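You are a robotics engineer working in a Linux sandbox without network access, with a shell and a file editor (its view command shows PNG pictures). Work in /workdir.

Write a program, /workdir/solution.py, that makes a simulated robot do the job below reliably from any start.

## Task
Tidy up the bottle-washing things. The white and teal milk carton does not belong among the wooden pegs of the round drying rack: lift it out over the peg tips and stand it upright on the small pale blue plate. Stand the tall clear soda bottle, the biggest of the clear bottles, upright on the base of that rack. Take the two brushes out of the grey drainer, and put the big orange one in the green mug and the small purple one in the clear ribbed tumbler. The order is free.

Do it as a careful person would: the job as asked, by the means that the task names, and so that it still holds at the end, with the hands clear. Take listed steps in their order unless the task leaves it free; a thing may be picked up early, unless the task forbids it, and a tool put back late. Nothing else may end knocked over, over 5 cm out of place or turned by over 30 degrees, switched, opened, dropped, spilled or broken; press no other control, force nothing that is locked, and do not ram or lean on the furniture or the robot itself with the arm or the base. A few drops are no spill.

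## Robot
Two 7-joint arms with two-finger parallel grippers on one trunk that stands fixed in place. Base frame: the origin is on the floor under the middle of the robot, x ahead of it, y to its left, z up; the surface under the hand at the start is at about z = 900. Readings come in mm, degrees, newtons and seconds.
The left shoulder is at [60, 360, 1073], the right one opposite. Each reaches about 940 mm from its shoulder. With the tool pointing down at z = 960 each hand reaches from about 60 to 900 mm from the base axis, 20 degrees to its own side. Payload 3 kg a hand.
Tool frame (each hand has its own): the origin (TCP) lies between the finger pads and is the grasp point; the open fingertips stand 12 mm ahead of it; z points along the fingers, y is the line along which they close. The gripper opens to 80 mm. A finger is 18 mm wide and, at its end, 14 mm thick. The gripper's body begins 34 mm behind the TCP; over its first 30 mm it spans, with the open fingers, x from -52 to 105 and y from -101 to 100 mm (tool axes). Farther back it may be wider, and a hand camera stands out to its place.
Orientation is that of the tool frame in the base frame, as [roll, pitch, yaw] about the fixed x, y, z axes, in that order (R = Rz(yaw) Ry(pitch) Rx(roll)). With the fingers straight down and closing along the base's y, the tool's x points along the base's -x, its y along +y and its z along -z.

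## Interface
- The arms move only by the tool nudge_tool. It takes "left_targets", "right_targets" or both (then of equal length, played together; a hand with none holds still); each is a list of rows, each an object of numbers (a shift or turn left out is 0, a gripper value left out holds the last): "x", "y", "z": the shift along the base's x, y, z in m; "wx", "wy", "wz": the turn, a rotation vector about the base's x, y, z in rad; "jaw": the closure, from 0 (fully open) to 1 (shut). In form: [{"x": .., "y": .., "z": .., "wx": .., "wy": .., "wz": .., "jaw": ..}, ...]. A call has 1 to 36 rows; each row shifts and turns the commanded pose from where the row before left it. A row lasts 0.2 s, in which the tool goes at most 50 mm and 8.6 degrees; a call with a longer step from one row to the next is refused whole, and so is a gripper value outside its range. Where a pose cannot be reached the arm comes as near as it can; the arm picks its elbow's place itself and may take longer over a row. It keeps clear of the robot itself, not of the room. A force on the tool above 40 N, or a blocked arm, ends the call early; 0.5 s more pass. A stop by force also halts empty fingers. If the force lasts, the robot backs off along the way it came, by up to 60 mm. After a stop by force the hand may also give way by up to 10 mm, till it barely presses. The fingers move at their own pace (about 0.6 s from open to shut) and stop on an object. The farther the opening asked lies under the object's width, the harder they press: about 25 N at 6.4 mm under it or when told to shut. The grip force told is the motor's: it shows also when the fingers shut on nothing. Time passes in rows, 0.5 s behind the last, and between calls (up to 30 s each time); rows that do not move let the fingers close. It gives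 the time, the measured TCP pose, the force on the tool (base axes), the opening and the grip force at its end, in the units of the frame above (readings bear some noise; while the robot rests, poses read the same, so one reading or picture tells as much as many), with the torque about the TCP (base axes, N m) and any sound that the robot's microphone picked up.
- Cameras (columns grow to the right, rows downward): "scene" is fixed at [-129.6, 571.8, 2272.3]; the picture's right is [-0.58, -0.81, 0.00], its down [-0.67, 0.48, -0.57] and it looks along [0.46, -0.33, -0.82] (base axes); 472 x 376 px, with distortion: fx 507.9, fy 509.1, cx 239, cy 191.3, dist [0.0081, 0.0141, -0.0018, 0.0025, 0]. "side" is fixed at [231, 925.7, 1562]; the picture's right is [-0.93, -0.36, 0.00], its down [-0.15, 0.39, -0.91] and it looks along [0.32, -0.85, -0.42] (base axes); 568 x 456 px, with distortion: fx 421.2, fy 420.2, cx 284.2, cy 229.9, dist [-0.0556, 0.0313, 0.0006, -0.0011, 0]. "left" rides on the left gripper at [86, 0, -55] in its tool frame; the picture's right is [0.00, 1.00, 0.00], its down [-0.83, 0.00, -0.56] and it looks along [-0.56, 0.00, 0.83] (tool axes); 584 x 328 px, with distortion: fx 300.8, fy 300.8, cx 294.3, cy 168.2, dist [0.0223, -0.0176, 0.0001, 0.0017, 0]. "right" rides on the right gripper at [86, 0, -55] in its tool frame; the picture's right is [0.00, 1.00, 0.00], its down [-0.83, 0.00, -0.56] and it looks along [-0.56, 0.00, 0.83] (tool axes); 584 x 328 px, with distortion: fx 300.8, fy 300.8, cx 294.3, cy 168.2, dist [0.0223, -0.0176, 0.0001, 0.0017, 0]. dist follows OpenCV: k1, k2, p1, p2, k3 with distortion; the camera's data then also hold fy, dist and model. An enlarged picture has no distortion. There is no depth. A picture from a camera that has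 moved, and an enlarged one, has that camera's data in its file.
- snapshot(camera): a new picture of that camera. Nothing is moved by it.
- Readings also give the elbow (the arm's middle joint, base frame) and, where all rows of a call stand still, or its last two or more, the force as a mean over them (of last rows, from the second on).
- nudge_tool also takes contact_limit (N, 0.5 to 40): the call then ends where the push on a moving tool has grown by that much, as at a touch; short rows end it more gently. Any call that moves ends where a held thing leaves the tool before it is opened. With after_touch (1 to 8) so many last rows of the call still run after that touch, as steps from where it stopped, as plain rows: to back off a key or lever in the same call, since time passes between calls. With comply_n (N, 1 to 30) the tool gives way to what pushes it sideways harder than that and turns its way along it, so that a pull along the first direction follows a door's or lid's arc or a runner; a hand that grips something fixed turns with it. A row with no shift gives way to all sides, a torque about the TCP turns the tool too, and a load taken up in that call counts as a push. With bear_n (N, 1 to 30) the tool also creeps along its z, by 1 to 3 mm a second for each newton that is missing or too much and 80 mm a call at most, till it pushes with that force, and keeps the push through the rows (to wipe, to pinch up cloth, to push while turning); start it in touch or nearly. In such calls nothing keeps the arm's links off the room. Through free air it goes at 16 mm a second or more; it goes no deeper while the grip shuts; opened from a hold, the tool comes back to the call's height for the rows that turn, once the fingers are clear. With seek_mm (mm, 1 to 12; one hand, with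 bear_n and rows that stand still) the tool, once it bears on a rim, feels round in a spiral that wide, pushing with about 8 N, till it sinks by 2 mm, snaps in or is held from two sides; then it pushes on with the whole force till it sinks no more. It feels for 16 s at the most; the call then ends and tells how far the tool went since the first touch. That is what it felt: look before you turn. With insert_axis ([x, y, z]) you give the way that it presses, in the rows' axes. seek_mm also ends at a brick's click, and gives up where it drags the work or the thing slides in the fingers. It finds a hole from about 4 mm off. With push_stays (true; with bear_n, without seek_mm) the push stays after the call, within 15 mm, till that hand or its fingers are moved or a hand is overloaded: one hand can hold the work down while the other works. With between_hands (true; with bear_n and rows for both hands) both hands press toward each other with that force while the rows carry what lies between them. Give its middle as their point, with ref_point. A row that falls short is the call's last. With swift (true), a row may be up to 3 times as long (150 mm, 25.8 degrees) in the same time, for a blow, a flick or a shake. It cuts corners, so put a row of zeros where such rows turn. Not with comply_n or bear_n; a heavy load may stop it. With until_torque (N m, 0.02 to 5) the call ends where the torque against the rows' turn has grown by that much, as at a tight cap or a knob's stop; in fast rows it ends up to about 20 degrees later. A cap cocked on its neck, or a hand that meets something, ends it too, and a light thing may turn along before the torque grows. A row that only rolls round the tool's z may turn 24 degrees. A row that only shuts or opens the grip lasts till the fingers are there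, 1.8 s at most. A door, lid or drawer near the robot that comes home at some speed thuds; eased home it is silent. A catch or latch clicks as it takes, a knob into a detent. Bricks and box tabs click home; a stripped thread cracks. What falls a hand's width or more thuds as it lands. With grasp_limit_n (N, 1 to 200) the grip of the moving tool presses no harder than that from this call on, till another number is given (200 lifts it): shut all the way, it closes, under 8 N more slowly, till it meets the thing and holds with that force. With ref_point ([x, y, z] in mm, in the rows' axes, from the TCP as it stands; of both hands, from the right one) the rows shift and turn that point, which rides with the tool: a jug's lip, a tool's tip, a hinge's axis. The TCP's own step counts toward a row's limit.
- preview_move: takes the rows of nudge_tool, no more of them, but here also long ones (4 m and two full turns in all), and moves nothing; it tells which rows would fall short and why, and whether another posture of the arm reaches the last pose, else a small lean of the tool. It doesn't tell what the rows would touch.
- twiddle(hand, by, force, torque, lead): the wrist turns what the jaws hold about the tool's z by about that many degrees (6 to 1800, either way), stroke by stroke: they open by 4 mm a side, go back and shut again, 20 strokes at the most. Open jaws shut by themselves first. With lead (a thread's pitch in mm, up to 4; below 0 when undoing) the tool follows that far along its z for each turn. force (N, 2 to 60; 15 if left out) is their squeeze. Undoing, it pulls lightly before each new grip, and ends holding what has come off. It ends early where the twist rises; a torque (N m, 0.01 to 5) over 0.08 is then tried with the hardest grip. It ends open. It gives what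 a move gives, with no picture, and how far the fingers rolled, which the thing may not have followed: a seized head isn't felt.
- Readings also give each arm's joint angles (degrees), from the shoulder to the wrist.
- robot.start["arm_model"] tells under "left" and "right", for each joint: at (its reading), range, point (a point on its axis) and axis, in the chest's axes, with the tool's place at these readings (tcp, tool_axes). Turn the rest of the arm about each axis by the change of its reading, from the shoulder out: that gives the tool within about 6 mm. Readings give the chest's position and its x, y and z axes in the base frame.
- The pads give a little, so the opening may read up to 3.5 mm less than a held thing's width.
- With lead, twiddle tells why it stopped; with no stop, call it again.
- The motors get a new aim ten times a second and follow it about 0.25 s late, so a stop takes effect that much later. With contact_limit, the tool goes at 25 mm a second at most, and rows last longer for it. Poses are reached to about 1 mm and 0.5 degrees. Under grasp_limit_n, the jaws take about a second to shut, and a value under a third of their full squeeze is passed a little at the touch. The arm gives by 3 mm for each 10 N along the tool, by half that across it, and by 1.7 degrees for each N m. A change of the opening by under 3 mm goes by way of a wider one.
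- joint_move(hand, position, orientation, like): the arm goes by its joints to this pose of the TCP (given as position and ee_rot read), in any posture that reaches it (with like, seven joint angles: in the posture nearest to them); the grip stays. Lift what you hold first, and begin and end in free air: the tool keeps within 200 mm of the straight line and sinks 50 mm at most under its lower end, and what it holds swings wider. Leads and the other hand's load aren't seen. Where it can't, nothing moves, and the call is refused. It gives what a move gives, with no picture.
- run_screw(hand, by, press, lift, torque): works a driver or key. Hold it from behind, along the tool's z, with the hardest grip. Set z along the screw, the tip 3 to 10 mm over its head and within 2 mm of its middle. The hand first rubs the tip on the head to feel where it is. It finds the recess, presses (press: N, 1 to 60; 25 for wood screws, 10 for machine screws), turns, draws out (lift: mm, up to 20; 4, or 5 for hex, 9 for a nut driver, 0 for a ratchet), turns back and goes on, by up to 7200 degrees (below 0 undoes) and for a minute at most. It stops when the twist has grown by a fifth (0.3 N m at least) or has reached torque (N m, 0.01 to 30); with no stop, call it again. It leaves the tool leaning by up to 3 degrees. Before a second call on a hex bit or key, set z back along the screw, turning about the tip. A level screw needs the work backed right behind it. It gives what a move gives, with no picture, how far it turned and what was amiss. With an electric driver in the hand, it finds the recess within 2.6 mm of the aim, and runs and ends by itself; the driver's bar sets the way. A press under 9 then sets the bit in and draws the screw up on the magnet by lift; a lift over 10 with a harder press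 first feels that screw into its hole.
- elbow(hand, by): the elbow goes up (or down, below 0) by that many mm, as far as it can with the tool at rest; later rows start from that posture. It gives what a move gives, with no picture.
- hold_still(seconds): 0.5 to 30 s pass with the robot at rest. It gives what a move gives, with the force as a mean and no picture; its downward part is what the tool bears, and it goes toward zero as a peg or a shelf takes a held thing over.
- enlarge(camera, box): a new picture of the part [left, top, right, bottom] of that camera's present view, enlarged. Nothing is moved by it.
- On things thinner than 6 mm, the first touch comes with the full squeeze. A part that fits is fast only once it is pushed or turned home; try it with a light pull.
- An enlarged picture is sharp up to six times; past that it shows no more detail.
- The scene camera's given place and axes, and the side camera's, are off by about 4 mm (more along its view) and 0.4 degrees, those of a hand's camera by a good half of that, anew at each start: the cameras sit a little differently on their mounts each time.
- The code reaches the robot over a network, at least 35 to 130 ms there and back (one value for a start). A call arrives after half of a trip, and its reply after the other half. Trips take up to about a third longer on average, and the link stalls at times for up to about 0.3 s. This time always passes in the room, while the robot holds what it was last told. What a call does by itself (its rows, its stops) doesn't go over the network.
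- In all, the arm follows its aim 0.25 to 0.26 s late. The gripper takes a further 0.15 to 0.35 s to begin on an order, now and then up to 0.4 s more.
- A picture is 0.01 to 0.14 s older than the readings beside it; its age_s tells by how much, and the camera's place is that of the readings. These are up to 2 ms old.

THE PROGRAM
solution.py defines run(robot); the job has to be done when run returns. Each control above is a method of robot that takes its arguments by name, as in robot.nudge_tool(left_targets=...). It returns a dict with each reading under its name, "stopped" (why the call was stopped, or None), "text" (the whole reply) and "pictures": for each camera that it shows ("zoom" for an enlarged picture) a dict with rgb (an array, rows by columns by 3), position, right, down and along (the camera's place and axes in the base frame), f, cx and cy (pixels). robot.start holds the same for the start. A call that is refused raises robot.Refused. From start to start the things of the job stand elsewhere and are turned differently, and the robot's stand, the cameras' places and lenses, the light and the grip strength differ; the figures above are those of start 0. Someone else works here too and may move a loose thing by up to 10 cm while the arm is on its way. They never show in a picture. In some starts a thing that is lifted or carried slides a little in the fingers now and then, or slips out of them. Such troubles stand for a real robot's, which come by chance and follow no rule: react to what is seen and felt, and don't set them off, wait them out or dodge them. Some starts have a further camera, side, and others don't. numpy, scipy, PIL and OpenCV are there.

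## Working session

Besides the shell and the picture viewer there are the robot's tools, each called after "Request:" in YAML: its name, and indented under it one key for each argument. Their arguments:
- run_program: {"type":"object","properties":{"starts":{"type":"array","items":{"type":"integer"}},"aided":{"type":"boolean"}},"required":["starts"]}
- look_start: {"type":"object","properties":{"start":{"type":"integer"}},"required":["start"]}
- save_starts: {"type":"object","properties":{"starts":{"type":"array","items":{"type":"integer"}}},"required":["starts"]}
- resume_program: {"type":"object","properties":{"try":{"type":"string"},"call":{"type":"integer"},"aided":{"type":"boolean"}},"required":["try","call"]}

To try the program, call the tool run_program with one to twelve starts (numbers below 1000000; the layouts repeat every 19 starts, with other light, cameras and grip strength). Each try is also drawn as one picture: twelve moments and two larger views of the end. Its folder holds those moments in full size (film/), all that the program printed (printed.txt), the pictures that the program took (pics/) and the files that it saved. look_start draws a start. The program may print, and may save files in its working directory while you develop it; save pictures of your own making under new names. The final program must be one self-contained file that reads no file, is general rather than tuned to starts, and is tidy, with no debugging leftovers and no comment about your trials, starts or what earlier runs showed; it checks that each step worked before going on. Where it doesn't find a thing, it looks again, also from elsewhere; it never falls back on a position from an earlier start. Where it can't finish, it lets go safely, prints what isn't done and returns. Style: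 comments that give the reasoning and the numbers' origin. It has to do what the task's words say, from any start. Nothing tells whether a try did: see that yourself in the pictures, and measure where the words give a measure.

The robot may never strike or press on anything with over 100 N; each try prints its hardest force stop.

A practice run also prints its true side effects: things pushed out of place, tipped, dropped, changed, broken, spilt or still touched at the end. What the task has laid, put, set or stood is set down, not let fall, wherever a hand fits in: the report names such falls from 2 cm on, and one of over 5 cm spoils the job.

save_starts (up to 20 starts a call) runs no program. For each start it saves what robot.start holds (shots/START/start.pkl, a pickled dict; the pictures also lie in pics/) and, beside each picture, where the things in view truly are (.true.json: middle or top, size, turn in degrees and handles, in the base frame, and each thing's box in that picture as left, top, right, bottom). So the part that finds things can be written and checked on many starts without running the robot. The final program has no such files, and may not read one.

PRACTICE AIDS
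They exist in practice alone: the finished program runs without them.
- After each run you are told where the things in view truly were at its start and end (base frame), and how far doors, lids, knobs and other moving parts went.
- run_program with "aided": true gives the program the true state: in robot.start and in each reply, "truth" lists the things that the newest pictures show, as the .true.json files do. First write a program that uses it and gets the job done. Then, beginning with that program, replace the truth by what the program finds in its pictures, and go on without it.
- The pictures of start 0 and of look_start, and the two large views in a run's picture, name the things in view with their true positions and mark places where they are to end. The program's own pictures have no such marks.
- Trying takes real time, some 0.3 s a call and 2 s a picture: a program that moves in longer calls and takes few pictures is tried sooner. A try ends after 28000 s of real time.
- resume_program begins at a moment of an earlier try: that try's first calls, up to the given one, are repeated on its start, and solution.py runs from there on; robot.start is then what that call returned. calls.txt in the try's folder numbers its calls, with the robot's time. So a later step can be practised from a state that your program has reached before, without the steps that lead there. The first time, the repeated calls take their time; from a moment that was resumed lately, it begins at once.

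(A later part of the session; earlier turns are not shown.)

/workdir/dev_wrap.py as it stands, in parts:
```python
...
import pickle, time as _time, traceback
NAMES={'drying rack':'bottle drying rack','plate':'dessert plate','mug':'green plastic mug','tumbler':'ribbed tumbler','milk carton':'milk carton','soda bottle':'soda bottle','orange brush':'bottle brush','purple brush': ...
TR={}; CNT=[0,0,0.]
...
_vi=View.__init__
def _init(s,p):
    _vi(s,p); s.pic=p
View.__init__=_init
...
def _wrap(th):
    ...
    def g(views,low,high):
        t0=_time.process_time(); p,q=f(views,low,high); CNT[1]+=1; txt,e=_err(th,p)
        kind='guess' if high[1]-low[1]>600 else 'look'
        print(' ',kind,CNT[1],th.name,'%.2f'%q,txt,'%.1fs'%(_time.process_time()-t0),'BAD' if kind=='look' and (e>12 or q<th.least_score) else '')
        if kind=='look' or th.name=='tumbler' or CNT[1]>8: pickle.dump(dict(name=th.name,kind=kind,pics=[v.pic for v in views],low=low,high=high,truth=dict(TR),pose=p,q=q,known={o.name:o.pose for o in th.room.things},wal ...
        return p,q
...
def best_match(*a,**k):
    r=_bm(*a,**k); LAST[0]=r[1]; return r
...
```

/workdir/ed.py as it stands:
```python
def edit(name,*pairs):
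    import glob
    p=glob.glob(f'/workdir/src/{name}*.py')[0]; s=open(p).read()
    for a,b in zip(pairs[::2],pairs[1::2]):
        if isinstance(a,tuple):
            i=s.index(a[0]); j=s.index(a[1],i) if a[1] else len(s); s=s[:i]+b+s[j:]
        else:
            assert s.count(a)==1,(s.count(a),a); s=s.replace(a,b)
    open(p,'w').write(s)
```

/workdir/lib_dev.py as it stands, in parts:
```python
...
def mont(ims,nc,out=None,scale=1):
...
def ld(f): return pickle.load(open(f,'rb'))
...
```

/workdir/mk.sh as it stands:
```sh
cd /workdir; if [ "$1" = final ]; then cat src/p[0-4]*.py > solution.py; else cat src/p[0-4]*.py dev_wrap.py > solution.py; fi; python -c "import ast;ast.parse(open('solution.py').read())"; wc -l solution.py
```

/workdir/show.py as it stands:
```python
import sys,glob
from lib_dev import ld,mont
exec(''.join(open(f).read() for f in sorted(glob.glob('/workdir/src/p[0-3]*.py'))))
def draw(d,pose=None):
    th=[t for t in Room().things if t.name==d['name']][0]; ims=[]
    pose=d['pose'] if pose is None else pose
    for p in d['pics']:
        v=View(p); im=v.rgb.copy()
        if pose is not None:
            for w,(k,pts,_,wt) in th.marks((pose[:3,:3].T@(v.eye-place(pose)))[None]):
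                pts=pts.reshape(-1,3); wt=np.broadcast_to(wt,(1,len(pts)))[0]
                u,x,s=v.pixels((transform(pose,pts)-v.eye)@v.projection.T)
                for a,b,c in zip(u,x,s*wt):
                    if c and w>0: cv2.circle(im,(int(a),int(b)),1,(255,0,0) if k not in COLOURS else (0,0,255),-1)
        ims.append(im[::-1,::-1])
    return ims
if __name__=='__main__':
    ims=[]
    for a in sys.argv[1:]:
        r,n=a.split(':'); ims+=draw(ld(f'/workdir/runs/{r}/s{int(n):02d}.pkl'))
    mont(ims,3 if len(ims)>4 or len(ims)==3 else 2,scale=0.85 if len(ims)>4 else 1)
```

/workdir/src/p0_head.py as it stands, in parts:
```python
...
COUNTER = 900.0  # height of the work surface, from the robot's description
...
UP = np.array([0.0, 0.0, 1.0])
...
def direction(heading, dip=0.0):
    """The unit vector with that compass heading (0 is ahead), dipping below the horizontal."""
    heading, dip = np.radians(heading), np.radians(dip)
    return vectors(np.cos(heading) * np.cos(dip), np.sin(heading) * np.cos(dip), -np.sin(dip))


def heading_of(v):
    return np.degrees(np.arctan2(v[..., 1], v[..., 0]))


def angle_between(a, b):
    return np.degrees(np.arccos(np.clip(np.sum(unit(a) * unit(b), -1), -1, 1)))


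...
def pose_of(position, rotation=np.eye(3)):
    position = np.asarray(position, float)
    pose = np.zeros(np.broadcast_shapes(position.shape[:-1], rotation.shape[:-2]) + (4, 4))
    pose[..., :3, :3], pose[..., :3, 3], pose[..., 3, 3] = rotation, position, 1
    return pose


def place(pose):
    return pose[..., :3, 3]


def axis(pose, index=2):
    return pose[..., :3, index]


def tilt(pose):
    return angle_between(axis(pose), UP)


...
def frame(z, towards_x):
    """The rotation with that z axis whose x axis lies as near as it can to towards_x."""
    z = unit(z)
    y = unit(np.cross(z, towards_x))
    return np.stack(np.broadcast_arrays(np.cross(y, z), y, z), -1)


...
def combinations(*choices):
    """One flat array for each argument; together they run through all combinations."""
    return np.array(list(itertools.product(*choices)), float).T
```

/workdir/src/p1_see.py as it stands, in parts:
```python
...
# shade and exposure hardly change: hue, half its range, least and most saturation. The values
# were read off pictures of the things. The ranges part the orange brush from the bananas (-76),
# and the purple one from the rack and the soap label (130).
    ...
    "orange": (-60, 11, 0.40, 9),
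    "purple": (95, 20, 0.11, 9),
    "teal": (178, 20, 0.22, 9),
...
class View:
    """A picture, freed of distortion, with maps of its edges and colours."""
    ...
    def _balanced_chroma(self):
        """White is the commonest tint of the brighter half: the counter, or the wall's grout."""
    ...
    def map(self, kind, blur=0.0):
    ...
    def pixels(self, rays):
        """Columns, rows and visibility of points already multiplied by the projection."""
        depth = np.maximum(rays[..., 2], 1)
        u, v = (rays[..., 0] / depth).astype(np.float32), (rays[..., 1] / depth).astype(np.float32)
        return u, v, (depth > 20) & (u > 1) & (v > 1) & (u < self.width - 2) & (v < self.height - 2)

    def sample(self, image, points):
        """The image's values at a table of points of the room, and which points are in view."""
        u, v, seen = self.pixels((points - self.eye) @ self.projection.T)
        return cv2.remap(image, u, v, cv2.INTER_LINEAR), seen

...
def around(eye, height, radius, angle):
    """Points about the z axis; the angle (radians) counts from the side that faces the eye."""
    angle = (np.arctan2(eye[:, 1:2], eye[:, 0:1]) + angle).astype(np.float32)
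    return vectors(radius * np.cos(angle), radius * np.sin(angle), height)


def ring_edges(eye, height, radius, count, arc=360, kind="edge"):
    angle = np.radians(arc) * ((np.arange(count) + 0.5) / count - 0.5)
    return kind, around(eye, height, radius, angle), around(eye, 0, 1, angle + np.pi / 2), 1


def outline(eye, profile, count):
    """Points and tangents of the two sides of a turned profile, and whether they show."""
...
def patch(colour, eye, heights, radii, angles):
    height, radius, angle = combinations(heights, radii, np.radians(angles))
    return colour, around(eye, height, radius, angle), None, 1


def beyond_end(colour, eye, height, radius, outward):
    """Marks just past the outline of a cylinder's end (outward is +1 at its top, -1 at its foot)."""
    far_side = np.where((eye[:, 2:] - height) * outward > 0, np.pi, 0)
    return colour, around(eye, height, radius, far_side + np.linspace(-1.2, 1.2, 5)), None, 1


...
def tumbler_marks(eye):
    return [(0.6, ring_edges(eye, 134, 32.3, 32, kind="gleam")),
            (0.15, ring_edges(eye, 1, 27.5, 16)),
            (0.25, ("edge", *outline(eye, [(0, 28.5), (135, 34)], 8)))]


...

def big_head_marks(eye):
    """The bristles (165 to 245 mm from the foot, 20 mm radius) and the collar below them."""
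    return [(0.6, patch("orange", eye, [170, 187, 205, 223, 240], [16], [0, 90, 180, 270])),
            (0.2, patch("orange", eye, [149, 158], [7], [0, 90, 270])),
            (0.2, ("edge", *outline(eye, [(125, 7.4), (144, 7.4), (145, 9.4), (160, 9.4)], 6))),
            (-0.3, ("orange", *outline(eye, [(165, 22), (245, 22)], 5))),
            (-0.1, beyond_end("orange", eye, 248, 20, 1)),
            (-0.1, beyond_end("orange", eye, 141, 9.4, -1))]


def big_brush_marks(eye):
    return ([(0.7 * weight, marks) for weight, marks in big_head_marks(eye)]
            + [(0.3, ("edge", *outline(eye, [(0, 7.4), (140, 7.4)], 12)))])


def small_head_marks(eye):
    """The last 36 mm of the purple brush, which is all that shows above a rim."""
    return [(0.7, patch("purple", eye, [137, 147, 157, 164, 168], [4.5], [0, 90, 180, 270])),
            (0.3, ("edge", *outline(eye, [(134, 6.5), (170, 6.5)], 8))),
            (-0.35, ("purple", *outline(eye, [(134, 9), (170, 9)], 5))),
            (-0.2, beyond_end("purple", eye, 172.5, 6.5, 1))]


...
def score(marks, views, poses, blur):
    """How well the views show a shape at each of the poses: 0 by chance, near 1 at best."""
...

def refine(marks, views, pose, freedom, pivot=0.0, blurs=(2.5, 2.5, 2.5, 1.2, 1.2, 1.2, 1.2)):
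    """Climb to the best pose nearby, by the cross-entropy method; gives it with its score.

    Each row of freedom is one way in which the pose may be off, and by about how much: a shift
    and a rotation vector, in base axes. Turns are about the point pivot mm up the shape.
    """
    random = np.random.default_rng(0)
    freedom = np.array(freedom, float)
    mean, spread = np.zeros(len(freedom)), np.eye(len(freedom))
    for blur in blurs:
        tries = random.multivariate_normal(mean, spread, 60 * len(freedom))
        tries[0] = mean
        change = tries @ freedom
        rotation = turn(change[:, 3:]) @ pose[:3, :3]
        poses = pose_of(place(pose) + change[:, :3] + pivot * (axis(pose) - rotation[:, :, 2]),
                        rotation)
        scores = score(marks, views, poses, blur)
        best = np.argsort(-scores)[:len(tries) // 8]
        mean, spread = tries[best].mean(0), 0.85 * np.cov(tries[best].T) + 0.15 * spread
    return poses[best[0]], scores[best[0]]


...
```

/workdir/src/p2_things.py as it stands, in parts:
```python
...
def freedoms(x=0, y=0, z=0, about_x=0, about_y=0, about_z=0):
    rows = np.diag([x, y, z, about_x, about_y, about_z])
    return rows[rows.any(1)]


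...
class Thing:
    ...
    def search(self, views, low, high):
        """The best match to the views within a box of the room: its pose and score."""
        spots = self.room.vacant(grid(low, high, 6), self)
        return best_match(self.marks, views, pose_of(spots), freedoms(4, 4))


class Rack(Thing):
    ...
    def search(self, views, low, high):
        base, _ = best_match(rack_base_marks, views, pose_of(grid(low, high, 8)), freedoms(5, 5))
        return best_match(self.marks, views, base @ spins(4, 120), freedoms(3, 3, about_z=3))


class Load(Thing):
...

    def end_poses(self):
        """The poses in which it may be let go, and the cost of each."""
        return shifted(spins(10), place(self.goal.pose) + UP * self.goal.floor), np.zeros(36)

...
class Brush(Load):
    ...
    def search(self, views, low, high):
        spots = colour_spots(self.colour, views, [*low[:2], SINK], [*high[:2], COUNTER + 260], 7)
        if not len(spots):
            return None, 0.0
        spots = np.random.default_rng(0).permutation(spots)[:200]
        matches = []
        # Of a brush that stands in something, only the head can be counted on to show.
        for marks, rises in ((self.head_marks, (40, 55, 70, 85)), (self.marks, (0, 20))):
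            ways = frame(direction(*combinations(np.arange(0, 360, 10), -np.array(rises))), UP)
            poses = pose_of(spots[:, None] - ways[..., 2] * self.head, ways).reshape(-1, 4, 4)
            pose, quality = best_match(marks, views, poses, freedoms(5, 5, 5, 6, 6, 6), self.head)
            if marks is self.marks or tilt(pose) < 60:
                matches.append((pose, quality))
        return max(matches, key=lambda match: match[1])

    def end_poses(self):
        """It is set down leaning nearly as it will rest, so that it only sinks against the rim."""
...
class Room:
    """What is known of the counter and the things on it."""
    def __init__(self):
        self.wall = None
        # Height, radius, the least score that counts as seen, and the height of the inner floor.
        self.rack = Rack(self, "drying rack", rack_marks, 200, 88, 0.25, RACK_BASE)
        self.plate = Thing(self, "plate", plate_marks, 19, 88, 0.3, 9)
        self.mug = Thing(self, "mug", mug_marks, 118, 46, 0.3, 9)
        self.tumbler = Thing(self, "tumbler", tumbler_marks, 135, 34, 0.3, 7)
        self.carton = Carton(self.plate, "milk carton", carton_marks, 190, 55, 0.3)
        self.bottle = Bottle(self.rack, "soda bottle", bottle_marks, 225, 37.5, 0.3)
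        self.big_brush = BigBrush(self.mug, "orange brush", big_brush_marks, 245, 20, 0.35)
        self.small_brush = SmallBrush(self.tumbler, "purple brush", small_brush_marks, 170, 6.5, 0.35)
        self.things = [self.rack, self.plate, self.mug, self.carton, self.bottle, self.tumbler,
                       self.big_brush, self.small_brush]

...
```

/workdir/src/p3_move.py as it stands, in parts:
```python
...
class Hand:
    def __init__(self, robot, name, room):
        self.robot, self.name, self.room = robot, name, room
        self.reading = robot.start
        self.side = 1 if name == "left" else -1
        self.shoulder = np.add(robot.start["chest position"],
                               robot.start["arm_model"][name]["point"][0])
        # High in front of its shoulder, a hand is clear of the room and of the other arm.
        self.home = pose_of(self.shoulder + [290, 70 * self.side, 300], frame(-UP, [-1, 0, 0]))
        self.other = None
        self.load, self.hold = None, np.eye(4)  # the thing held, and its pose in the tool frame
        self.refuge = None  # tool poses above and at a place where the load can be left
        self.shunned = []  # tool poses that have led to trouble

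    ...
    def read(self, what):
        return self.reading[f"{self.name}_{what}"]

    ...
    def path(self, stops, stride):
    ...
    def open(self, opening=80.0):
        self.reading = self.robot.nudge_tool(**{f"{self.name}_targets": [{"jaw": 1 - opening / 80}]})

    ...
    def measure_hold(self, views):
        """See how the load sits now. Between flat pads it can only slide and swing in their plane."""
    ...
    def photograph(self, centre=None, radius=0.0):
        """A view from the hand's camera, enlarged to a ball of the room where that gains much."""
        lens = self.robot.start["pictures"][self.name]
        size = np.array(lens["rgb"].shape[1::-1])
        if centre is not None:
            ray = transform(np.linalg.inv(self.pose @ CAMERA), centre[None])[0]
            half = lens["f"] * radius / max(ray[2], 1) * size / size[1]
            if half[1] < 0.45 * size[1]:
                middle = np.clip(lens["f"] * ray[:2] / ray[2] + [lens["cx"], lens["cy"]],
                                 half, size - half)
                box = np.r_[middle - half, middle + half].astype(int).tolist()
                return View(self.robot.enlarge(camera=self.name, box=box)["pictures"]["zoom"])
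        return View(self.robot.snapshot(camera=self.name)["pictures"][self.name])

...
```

```bash
cd /workdir && cat > ev.py <<'E'
import sys,glob,time,os
os.environ['OMP_NUM_THREADS']=os.environ['OPENBLAS_NUM_THREADS']='1'
from multiprocessing import Pool
from lib_dev import ld,mont
exec(''.join(open(f).read() for f in sorted(glob.glob('/workdir/src/p[0-3]*.py'))))
cv2.setNumThreads(1)
if os.environ.get('X'): exec(open(os.environ['X']).read())
NAMES={'drying rack':'bottle drying rack','plate':'dessert plate','mug':'green plastic mug','tumbler':'ribbed tumbler','milk carton':'milk carton','soda bottle':'soda bottle','orange brush':'bottle brush','purple brush':'teat brush'}
def index(pat):
    out=[]
    for f in sorted(glob.glob(f'/workdir/runs/{pat}/printed.txt')):
        for l in open(f):
            w=l.split()
            if w and w[0] in('look','hold','guess') and w[1].isdigit():
                p=f[:-11]+'s%02d.pkl'%int(w[1])
                if os.path.exists(p): out.append((p,w[0],l))
    return out
class FH(Hand):
    pose=None
    def __init__(s): pass
def one(f):
    d=ld(f); room=Room(); th=[t for t in room.things if t.name==d['name']][0]; V=[View(p) for p in d['pics']]
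    if d['kind']=='hold':
        h=FH(); h.pose=d['tool']; h.hold=d['hold']; h.load=th; th.pose=h.pose@h.hold; h.measure_hold(V); p=h.pose@h.hold; q=score(th.marks,V,p[None],1.2)[0]
    else:
        room.wall=d['wall']
        for t in room.things: t.pose=d['known'].get(t.name)
        p,q=th.search(V,d['low'],d['high'])
    t=d['truth'].get(NAMES[th.name])
    if p is None: return f,0,np.ones(3)*99,0,0
    if t is None: return f,q,place(p)-place(d['pose']),angle_between(axis(p),axis(d['pose'])),0
    e=place(p)+axis(p)*th.height/2-t['centre']+(direction(t['yaw'])*19 if th.name=='mug' else 0)
    a=tilt(p)-t['tilt']
    if th.name=='milk carton' and d['kind']!='hold': a=(heading_of(axis(p,0))-t['yaw']+90)%180-90
    return f,q,e,a,min(score(getattr(th,'head_marks',th.marks),[v],p[None],1.2)[0] for v in V)
if __name__=='__main__':
    I=index(sys.argv[1])
    with Pool(2) as P:
        for sel in sys.argv[2:]:
            kind,name=sel.split(':')
            R=P.map(one,[p for p,k,l in I if k==kind and name in l])
            if not R: continue
            E=np.array([r[2] for r in R]); n=np.linalg.norm(E,axis=1); Q=np.array([r[1] for r in R]); A=np.array([r[3] for r in R]); ok=n<25; M=np.array([r[4] for r in R])
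            print(sel,len(R),'q min/med %.2f %.2f'%(Q[ok].min(),np.median(Q[ok])),'worst view %.2f'%M[ok].min(),'bias',E[ok].mean(0).round(1),'err med/90/max',np.percentile(n[ok],[50,90,100]).round(1),'ang',A[ok].mean().round(1),np.abs(A[ok]).max().round(1))
            bad=[r for r,x in zip(R,n) if x>float(os.environ.get('T',25))]
            if bad: print('   ',*[f"{r[0][14:-4].replace('/s',':')} q{r[1]:.2f}/{r[4]:.2f} {np.int32(r[2])};" for r in bad[:8]])
E
time python ev.py '01[23]_*' look:rack look:plate look:mug look:tumbler guess:tumbler look:carton look:soda look:orange look:purple hold:orange hold:purple hold:carton hold:soda; python show.py 013_start3:18 013_start3:20 013_start3:24 013_start15:11 013_start15:16 013_start16:32
```

```text
look:rack 38 q min/med 0.54 0.70 worst view 0.46 bias [-0.3 -0.6  0. ] err med/90/max [2.  4.  5.3] ang 0.0 0.0
look:plate 40 q min/med 0.49 0.61 worst view 0.28 bias [-2.4 -0.2  0.5] err med/90/max [ 4.7  6.7 10.8] ang 0.0 0.0
look:mug 41 q min/med 0.55 0.71 worst view 0.42 bias [-0.7 -0.4  0. ] err med/90/max [2.3 4.3 6.4] ang 0.0 0.0
look:tumbler 39 q min/med 0.35 0.48 worst view 0.13 bias [-1.  -0.6 -0.5] err med/90/max [2.8 4.7 6.2] ang 0.0 0.0
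    013_start15:16 q0.24/0.23 [  38 -412    0]; 013_start15:17 q0.27/0.27 [  33 -420    0]; 013_start15:19 q0.26/0.21 [  38 -408    0];
guess:tumbler 14 q min/med 0.32 0.42 worst view -0.07 bias [-0.4 -1.1 -0.5] err med/90/max [3.8 6.1 6.9] ang 0.0 0.0
    013_start15:06 q0.33/0.00 [  30 -420    0]; 013_start15:18 q0.35/0.00 [  32 -419    0]; 013_start15:20 q0.35/0.00 [  32 -419    0];
look:carton 44 q min/med 0.53 0.68 worst view -0.01 bias [-1.8 -1.1  1. ] err med/90/max [ 2.9  9.8 13. ] ang -0.9 10.8
look:soda 39 q min/med 0.41 0.49 worst view 0.25 bias [-0.9 -0.3  0.6] err med/90/max [2.6 3.8 5.2] ang 0.0 0.0
look:orange 44 q min/med 0.69 0.76 worst view 0.63 bias [ 6.7 -3.5 -1. ] err med/90/max [ 9.2 14.8 18.6] ang -2.1 4.9
look:purple 38 q min/med 0.69 0.75 worst view 0.64 bias [-1.2 -1.1  3.3] err med/90/max [5.6 7.8 9.8] ang 0.7 3.0
    013_start3:18 q0.67/0.29 [-15 -58  54]; 013_start3:20 q0.59/0.53 [ 33 -14   5]; 013_start3:24 q0.60/0.55 [-11 -17 -83];
hold:orange 13 q min/med 0.55 0.62 worst view 0.50 bias [-0.6 -0.5  1.3] err med/90/max [2.8 4.2 6.4] ang 0.3 0.9
hold:purple 12 q min/med 0.51 0.60 worst view 0.02 bias [-0.   0.2 -0.7] err med/90/max [2.8 5.1 5.1] ang -0.1 0.5
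hold:carton 12 q min/med 0.54 0.61 worst view 0.23 bias [-0.4 -0.1 -1.3] err med/90/max [2.9 4.4 4.5] ang 0.0 0.6
hold:soda 11 q min/med 0.38 0.45 worst view 0.24 bias [-0.  -0.1 -1.2] err med/90/max [3.3 4.9 5.4] ang 0.3 2.2
real	2m26.383s
user	4m27.532s
sys	0m5.406s
```

View /workdir/v/m.png

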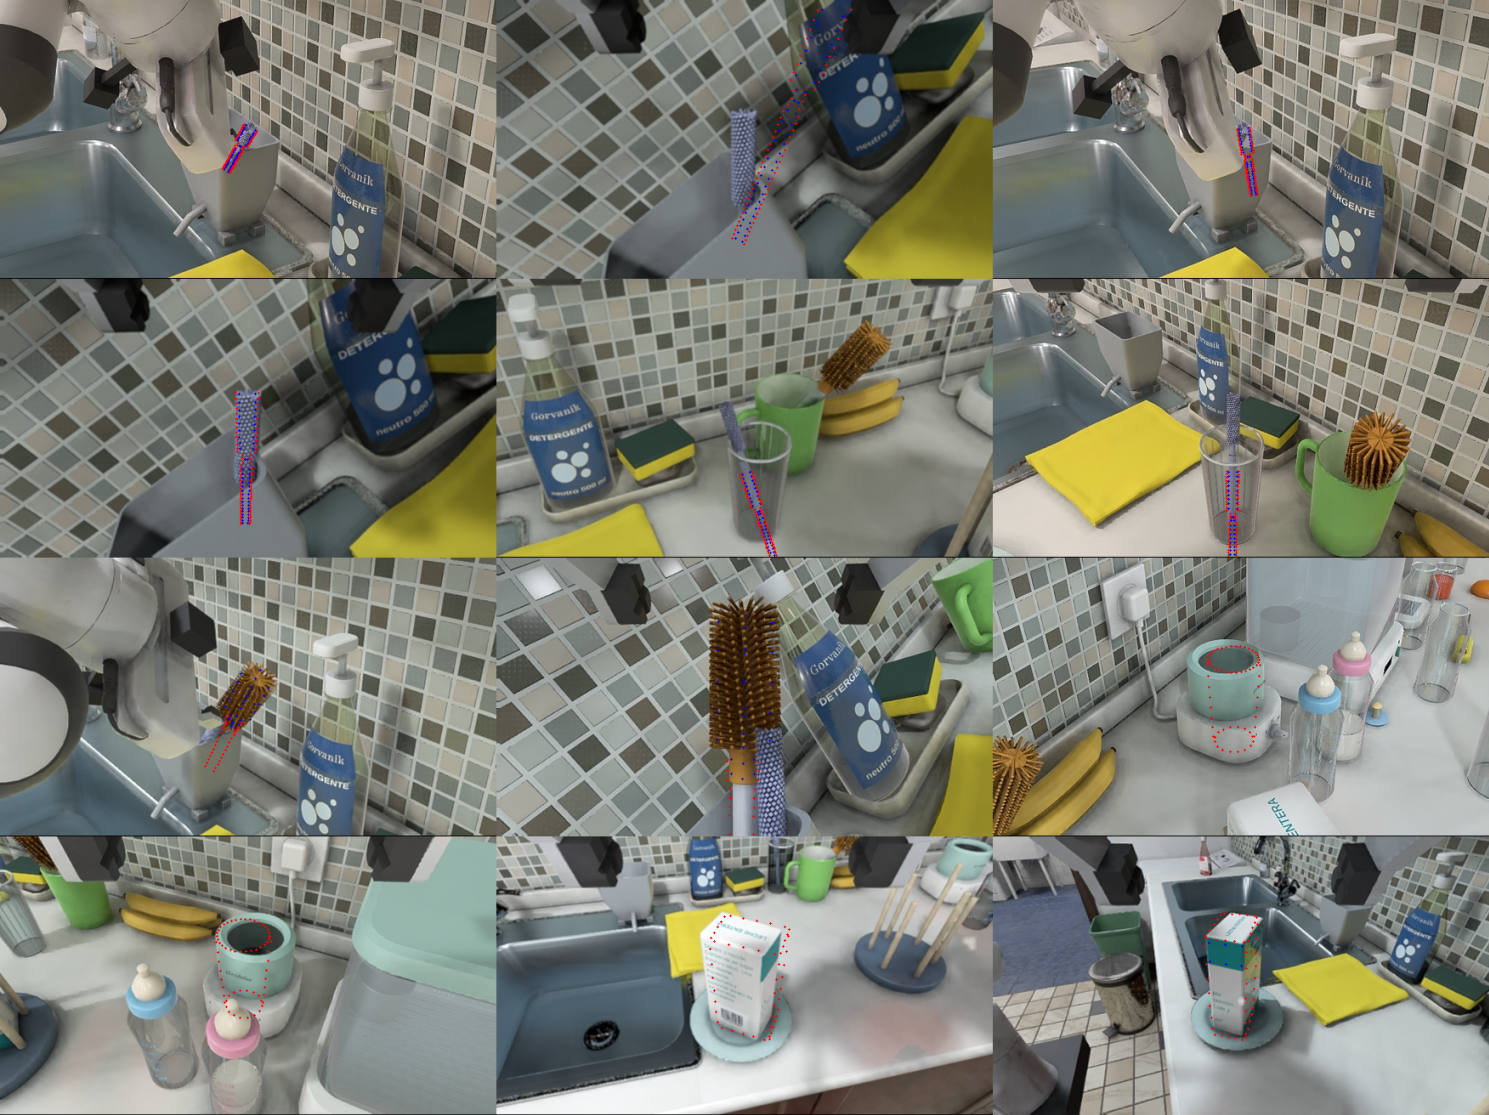

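```bash
cd /workdir && python - <<'E'
import sys; sys.path.insert(0,'/workdir')
from ed import edit
edit('p1',
'''    def __init__(self, picture):
        self.rgb''','''    def __init__(self, picture, white=None):
        self.rgb''',
('        self.chroma = self._balanced_chroma()','    def _edges'),'''        chroma = self.log[..., [0, 2]] - self.log[..., 1:2]
        self.white = self._white(chroma) if white is None else white
        self.chroma = chroma - self.white
        self._maps = {}

    def _white(self, chroma):
        """In a picture of the counter, white is the commonest tint of the brighter half."""
        light = self.log.mean(2)
        bright = chroma[(light >= np.median(light)) & (light <= np.percentile(light, 97))]
        white = np.median(bright, 0)
        for radius in (0.12, 0.08, 0.05, 0.05):
            near = bright[np.linalg.norm(bright - white, axis=1) < radius]
            white = near.mean(0) if len(near) else white
        return white

''')
E
cat > t5.py <<'E'
from ev import *
for r in sorted(glob.glob('runs/01[23]_*')):
    V=[View(p) for p in ld(r+'/s06.pkl')['pics']]
    f=[p for p,k,l in index(r[5:]) if k=='look' and 'purple' in l][1]
    d=ld(f); v=View(d['pics'][1]); t=d['truth']['teat brush']; a=direction(-90,t['tilt']-90)
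    P=np.array(t['centre'])+np.outer(np.arange(45,80,2),a)
    raw=v.chroma+v.white; c=v.sample(raw.astype(np.float32),P[None])[0][0].mean(0)
    P=np.array(t['centre'])+np.outer(np.arange(0,15,2),a); c2=v.sample(raw.astype(np.float32),P[None])[0][0].mean(0)
    print(r[-7:],*[np.int32(x.white*100) for x in V],'sat%',[int((x.rgb.max(2)>250).mean()*100) for x in V[:2]],'own',np.int32(v.white*100),'brush',np.int32(c*100),'drainer',np.int32(c2*100))
E
python t5.py
```

```text
_start0 [ 1 -8] [ 1 -6] [ 1 -6] [  0 -10] [  0 -10] [ 0 -8] sat% [0, 0] own [ 0 -9] brush [-2 13] drainer [-1 -6]
start13 [0 0] [ 1 -3] [ 1 -3] [-1 -1] [-1 -1] [ 0 -4] sat% [0, 0] own [-2 -1] brush [-4 22] drainer [-3  1]
start10 [ 0 -3] [ 1 -5] [ 2 -5] [ 0 -5] [ 0 -5] [ 0 -6] sat% [0, 0] own [-2 -4] brush [-4 18] drainer [-2  0]
start11 [-1 -1] [-5  0] [-5  0] [-2 -3] [-3 -3] [-7 -1] sat% [1, 0] own [-4 -2] brush [-6 17] drainer [-4  0]
start12 [-1  0] [ 0 -1] [ 0 -1] [-2 -1] [-2  0] [-1 -2] sat% [21, 5] own [-4  0] brush [-5 20] drainer [-5  3]
start14 [-3 -1] [-3  0] [-3  0] [-5 -3] [-5 -2] [-4 -1] sat% [0, 0] own [-6 -2] brush [-8 20] drainer [-7  0]
start15 [-2  0] [ 0 -3] [ 0 -3] [-3 -1] [-3 -1] [-1 -4] sat% [0, 0] own [-4 -1] brush [-6 22] drainer [-5  1]
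start16 [ 0 -1] [-1  0] [-1  0] [ 0 -2] [ 0 -2] [-2 -1] sat% [0, 0] own [-2 -1] brush [-3 19] drainer [-3  2]
start17 [-3 -1] [-4 -1] [-4 -1] [-5 -3] [-5 -3] [-6 -2] sat% [0, 0] own [-6 -2] brush [-7 19] drainer [-7  0]
_start2 [ 1 -6] [ 4 -9] [ 4 -9] [ 0 -7] [ 0 -7] [  3 -10] sat% [0, 0] own [ 0 -8] brush [-1 13] drainer [ 0 -5]
_start3 [ 0 -3] [ 4 -5] [ 4 -5] [-1 -5] [-1 -5] [ 4 -6] sat% [0, 0] own [-3 -4] brush [-5 18] drainer [-4  1]
_start9 [ 4 -6] [ 0 -5] [ 0 -4] [ 2 -8] [ 2 -7] [-1 -5] sat% [0, 0] own [ 1 -7] brush [ 0 15] drainer [ 0 -4]
```

```bash
cd /workdir && python - <<'E'
import sys; sys.path.insert(0,'/workdir')
from ed import edit
s=open('ev.py').read()
s=s.replace("def one(f):\n","""import re,functools
@functools.lru_cache(None)
def info(r):
    if os.path.exists(r+'/s06.pkl'): W=[View(p).white for p in ld(r+'/s06.pkl')['pics'][:2]]
    else: W=[None,None]
    M=[(m[0]=='r',*map(float,m[1].split())) for m in re.findall(r' [nj] ([lr]) t\\d+ \\[([^]]*)\\]',open(r+'/printed.txt').read())]
    return W,np.array(M)
def views(f,d):
    W,M=info(os.path.dirname(f))
    return [View(p,p['white'] if 'white' in p else W[int(M[np.abs(np.linalg.norm(M[:,1:]-p['position'],axis=1)-102).argmin(),0])]) for p in d['pics']]
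def one(f):
""").replace("V=[View(p) for p in d['pics']]\n    if","V=views(f,d)\n    if")
open('ev.py','w').write(s)
s=open('dev_wrap.py').read()
s=s.replace("""def _init(s,p):
    _vi(s,p); s.pic=p""","""def _init(s,p,w=None):
    _vi(s,p,w); s.pic=dict(p,white=s.white)""")
open('dev_wrap.py','w').write(s)
edit('p3',
'''                return View(self.robot.enlarge(camera=self.name, box=box)["pictures"]["zoom"])
        return View(self.robot.snapshot(camera=self.name)["pictures"][self.name])''',
'''                reply = self.robot.enlarge(camera=self.name, box=box)
                return View(reply["pictures"]["zoom"], self.white)
        view = View(self.robot.snapshot(camera=self.name)["pictures"][self.name], self.white)
        self.white = view.white
        return view''',
'''        self.other = None
''','''        self.other = None
        self.white = None  # the camera's colour cast, from its first picture of the counter
''')
edit('p1','"purple": (95, 20, 0.11, 9)','"purple": (98, 20, 0.12, 9)',
'''    return [(0.6, ring_edges(eye, 134, 32.3, 32, kind="gleam")),
            (0.15, ring_edges(eye, 1, 27.5, 16)),
            (0.25, ("edge", *outline(eye, [(0, 28.5), (135, 34)], 8)))]''',
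'''    height, angle = combinations([55, 70, 85, 100, 115], np.radians([-40, -20, 0, 20, 40]))
    return [(0.5, ring_edges(eye, 134, 32.3, 32, kind="gleam")),
            (0.1, ring_edges(eye, 1, 27.5, 16)),
            (0.15, ("edge", *outline(eye, [(0, 28.5), (135, 34)], 8))),
            (0.25, ("edge", around(eye, height, 32, angle), UP[None], 1))]  # the ribs''',
('def big_head_marks','def big_brush_marks'),'''def big_head_marks(eye):
    """The bristles (165 to 245 mm from the foot, 20 mm radius) and the collar below them."""
    return [(0.3, ("orange", *outline(eye, [(165, 15), (245, 15)], 6))),
            (-0.3, ("orange", *outline(eye, [(165, 22), (245, 22)], 6))),
            (0.1, beyond_end("orange", eye, 242, 16, 1)), (-0.1, beyond_end("orange", eye, 248, 21, 1)),
            (0.1, beyond_end("orange", eye, 169, 16, -1)),
            (0.15, patch("orange", eye, [149, 158], [7], [0, 90, 270])),
            (-0.15, beyond_end("orange", eye, 142, 11, -1)),
            (0.25, ("edge", *outline(eye, [(110, 7.4), (144, 7.4), (145, 9.4), (158, 9.4)], 10)))]


''',
"blurs=(2.5, 2.5, 2.5, 1.2, 1.2, 1.2, 1.2)","blurs=(2.5,) * 5 + (1.2,) * 4")
edit('p2','plate_marks, 19, 88, 0.3, 9)','plate_marks, 19, 88, 0.3, 5)',
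('        matches = []\n','    def end_poses(self):\n        """It is set'),'''        matches = [(None, 0.0)]
        # Of a brush that stands in something, only the head can be counted on to show; but then
        # its foot must be about as low as the floors of the drainer and the cups.
        for marks, rises in ((self.head_marks, (45, 55, 65, 80)), (self.marks, (0, 20))):
            ways = frame(direction(*combinations(np.arange(0, 360, 10), -np.array(rises))), UP)
            poses = pose_of(spots[:, None] - ways[..., 2] * self.head, ways).reshape(-1, 4, 4)
            slack = np.inf if marks is self.marks else 30
            poses = poses[np.abs(place(poses)[:, 2] - COUNTER - 20) < slack]
            if len(poses):
                pose, quality = best_match(marks, views, poses, freedoms(5, 5, 5, 6, 6, 6), self.head)
                if abs(place(pose)[2] - COUNTER - 20) < slack:
                    matches.append((pose, quality))
        return max(matches, key=lambda match: match[1])

''')
E
time T=12 python ev.py '01[23]_*' look:plate look:tumbler guess:tumbler look:carton look:orange look:purple
```

```text
look:plate 40 q min/med 0.45 0.60 worst view 0.27 bias [-2.  -0.4  0.5] err med/90/max [ 3.9  6.6 10.2] ang 0.0 0.0
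look:tumbler 39 q min/med 0.35 0.46 worst view 0.24 bias [-1.1 -0.5 -0.5] err med/90/max [2.9 4.5 6. ] ang 0.0 0.0
    013_start15:16 q0.16/0.06 [ -95 -457    0]; 013_start15:17 q0.19/0.11 [ -80 -406    0]; 013_start15:19 q0.21/0.12 [  44 -542    0];
guess:tumbler 14 q min/med 0.30 0.37 worst view -0.10 bias [-0.6 -0.3 -0.5] err med/90/max [3.1 5.5 6.6] ang 0.0 0.0
look:carton 44 q min/med 0.53 0.70 worst view 0.14 bias [-1.1 -0.2 -0.1] err med/90/max [ 2.5  4.5 11.3] ang -1.1 10.7
look:orange 44 q min/med 0.56 0.60 worst view 0.44 bias [ 7.  -2.4 -1.2] err med/90/max [ 9.1 14.8 16.8] ang -1.4 3.4
    013_start11:10 q0.60/0.57 [15 -1 -4]; 013_start12:10 q0.57/0.56 [10 -3 -4]; 013_start14:10 q0.60/0.59 [12 -4 -3]; 013_start14:11 q0.64/0.56 [11 -6 -3]; 013_start15:10 q0.58/0.56 [14 -3 -5]; 013_start15:11 q0.64/0.62 [14 -2 -3]; 013_start17:10 q0.59/0.57 [11 -3 -5]; 013_start2:10 q0.57/0.56 [14  4 -2];
look:purple 38 q min/med 0.65 0.75 worst view 0.57 bias [-0.4 -1.1  3.2] err med/90/max [ 5.3  8.4 13. ] ang 0.6 2.4
    013_start3:18 q0.66/0.63 [ 8 -8  5]; 013_start3:20 q0.58/0.50 [ 33 -14   5];
real	1m14.377s
user	2m14.678s
sys	0m3.085s
```

```bash
cd /workdir && T=6 python ev.py '01[23]_*' look:carton; cat > t6.py <<'E'
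from ev import *
from show import draw
ims=[]
for a in('013_start15:10','013_start15:11'):
    r,n=a.split(':'); f=f'runs/{r}/s{n}.pkl'; d=ld(f); t=d['truth']['bottle brush']; ax=direction(-90,-52)
    P=pose_of(np.array(t['centre'])-ax*122.5,frame(ax,UP)); V=views(f,d)
    P2,q=refine(big_head_marks,V,P,freedoms(2,2,2),205); P3,q3=refine(big_head_marks,V,P,freedoms(2,2,2,4,4,4),205)
    print(np.round(place(P2)-place(P)),q,q3,np.round(place(P3)-place(P)))
    for X in(P2,P3): print(np.round([score(lambda e:[(1,big_head_marks(e)[i][1])],V,X[None],1.2)[0] for i in range(8)],2))
    for v,im in zip(V,draw(d,P2)):
        u,w,_=v.pixels((place(P)+ax*185-v.eye)@v.projection.T); u,w=int(u),int(np.clip(w,110,216))
        for x in(im[::-1,::-1],np.uint8(v.map('orange')*255)): ims.append(cv2.resize(x[w-110:w+110,u-80:u+80][::-1,::-1],None,fx=2,fy=2))
mont(ims,4)
E
python t6.py
```

```text
look:carton 44 q min/med 0.53 0.70 worst view 0.14 bias [-1.1 -0.2 -0.1] err med/90/max [ 2.5  4.5 11.3] ang -1.1 10.7
    013_start11:25 q0.61/0.56 [ 4 10  0]; 013_start11:32 q0.65/0.14 [-3 -6 -3];
[ 6.  1. -3.] 0.537638445027134 0.5722485445580855 [27. -9. -9.]
[0.96 0.08 0.62 0.   0.62 0.56 0.01 0.27]
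[0.93 0.11 0.77 0.01 0.7  0.77 0.03 0.28]
[ 7. -1. -2.] 0.5570757064378313 0.6370432929195828 [29. -5. -4.]
[0.87 0.07 0.59 0.04 0.73 0.73 0.01 0.33]
[0.91 0.06 0.8  0.03 0.71 0.88 0.06 0.45]
```

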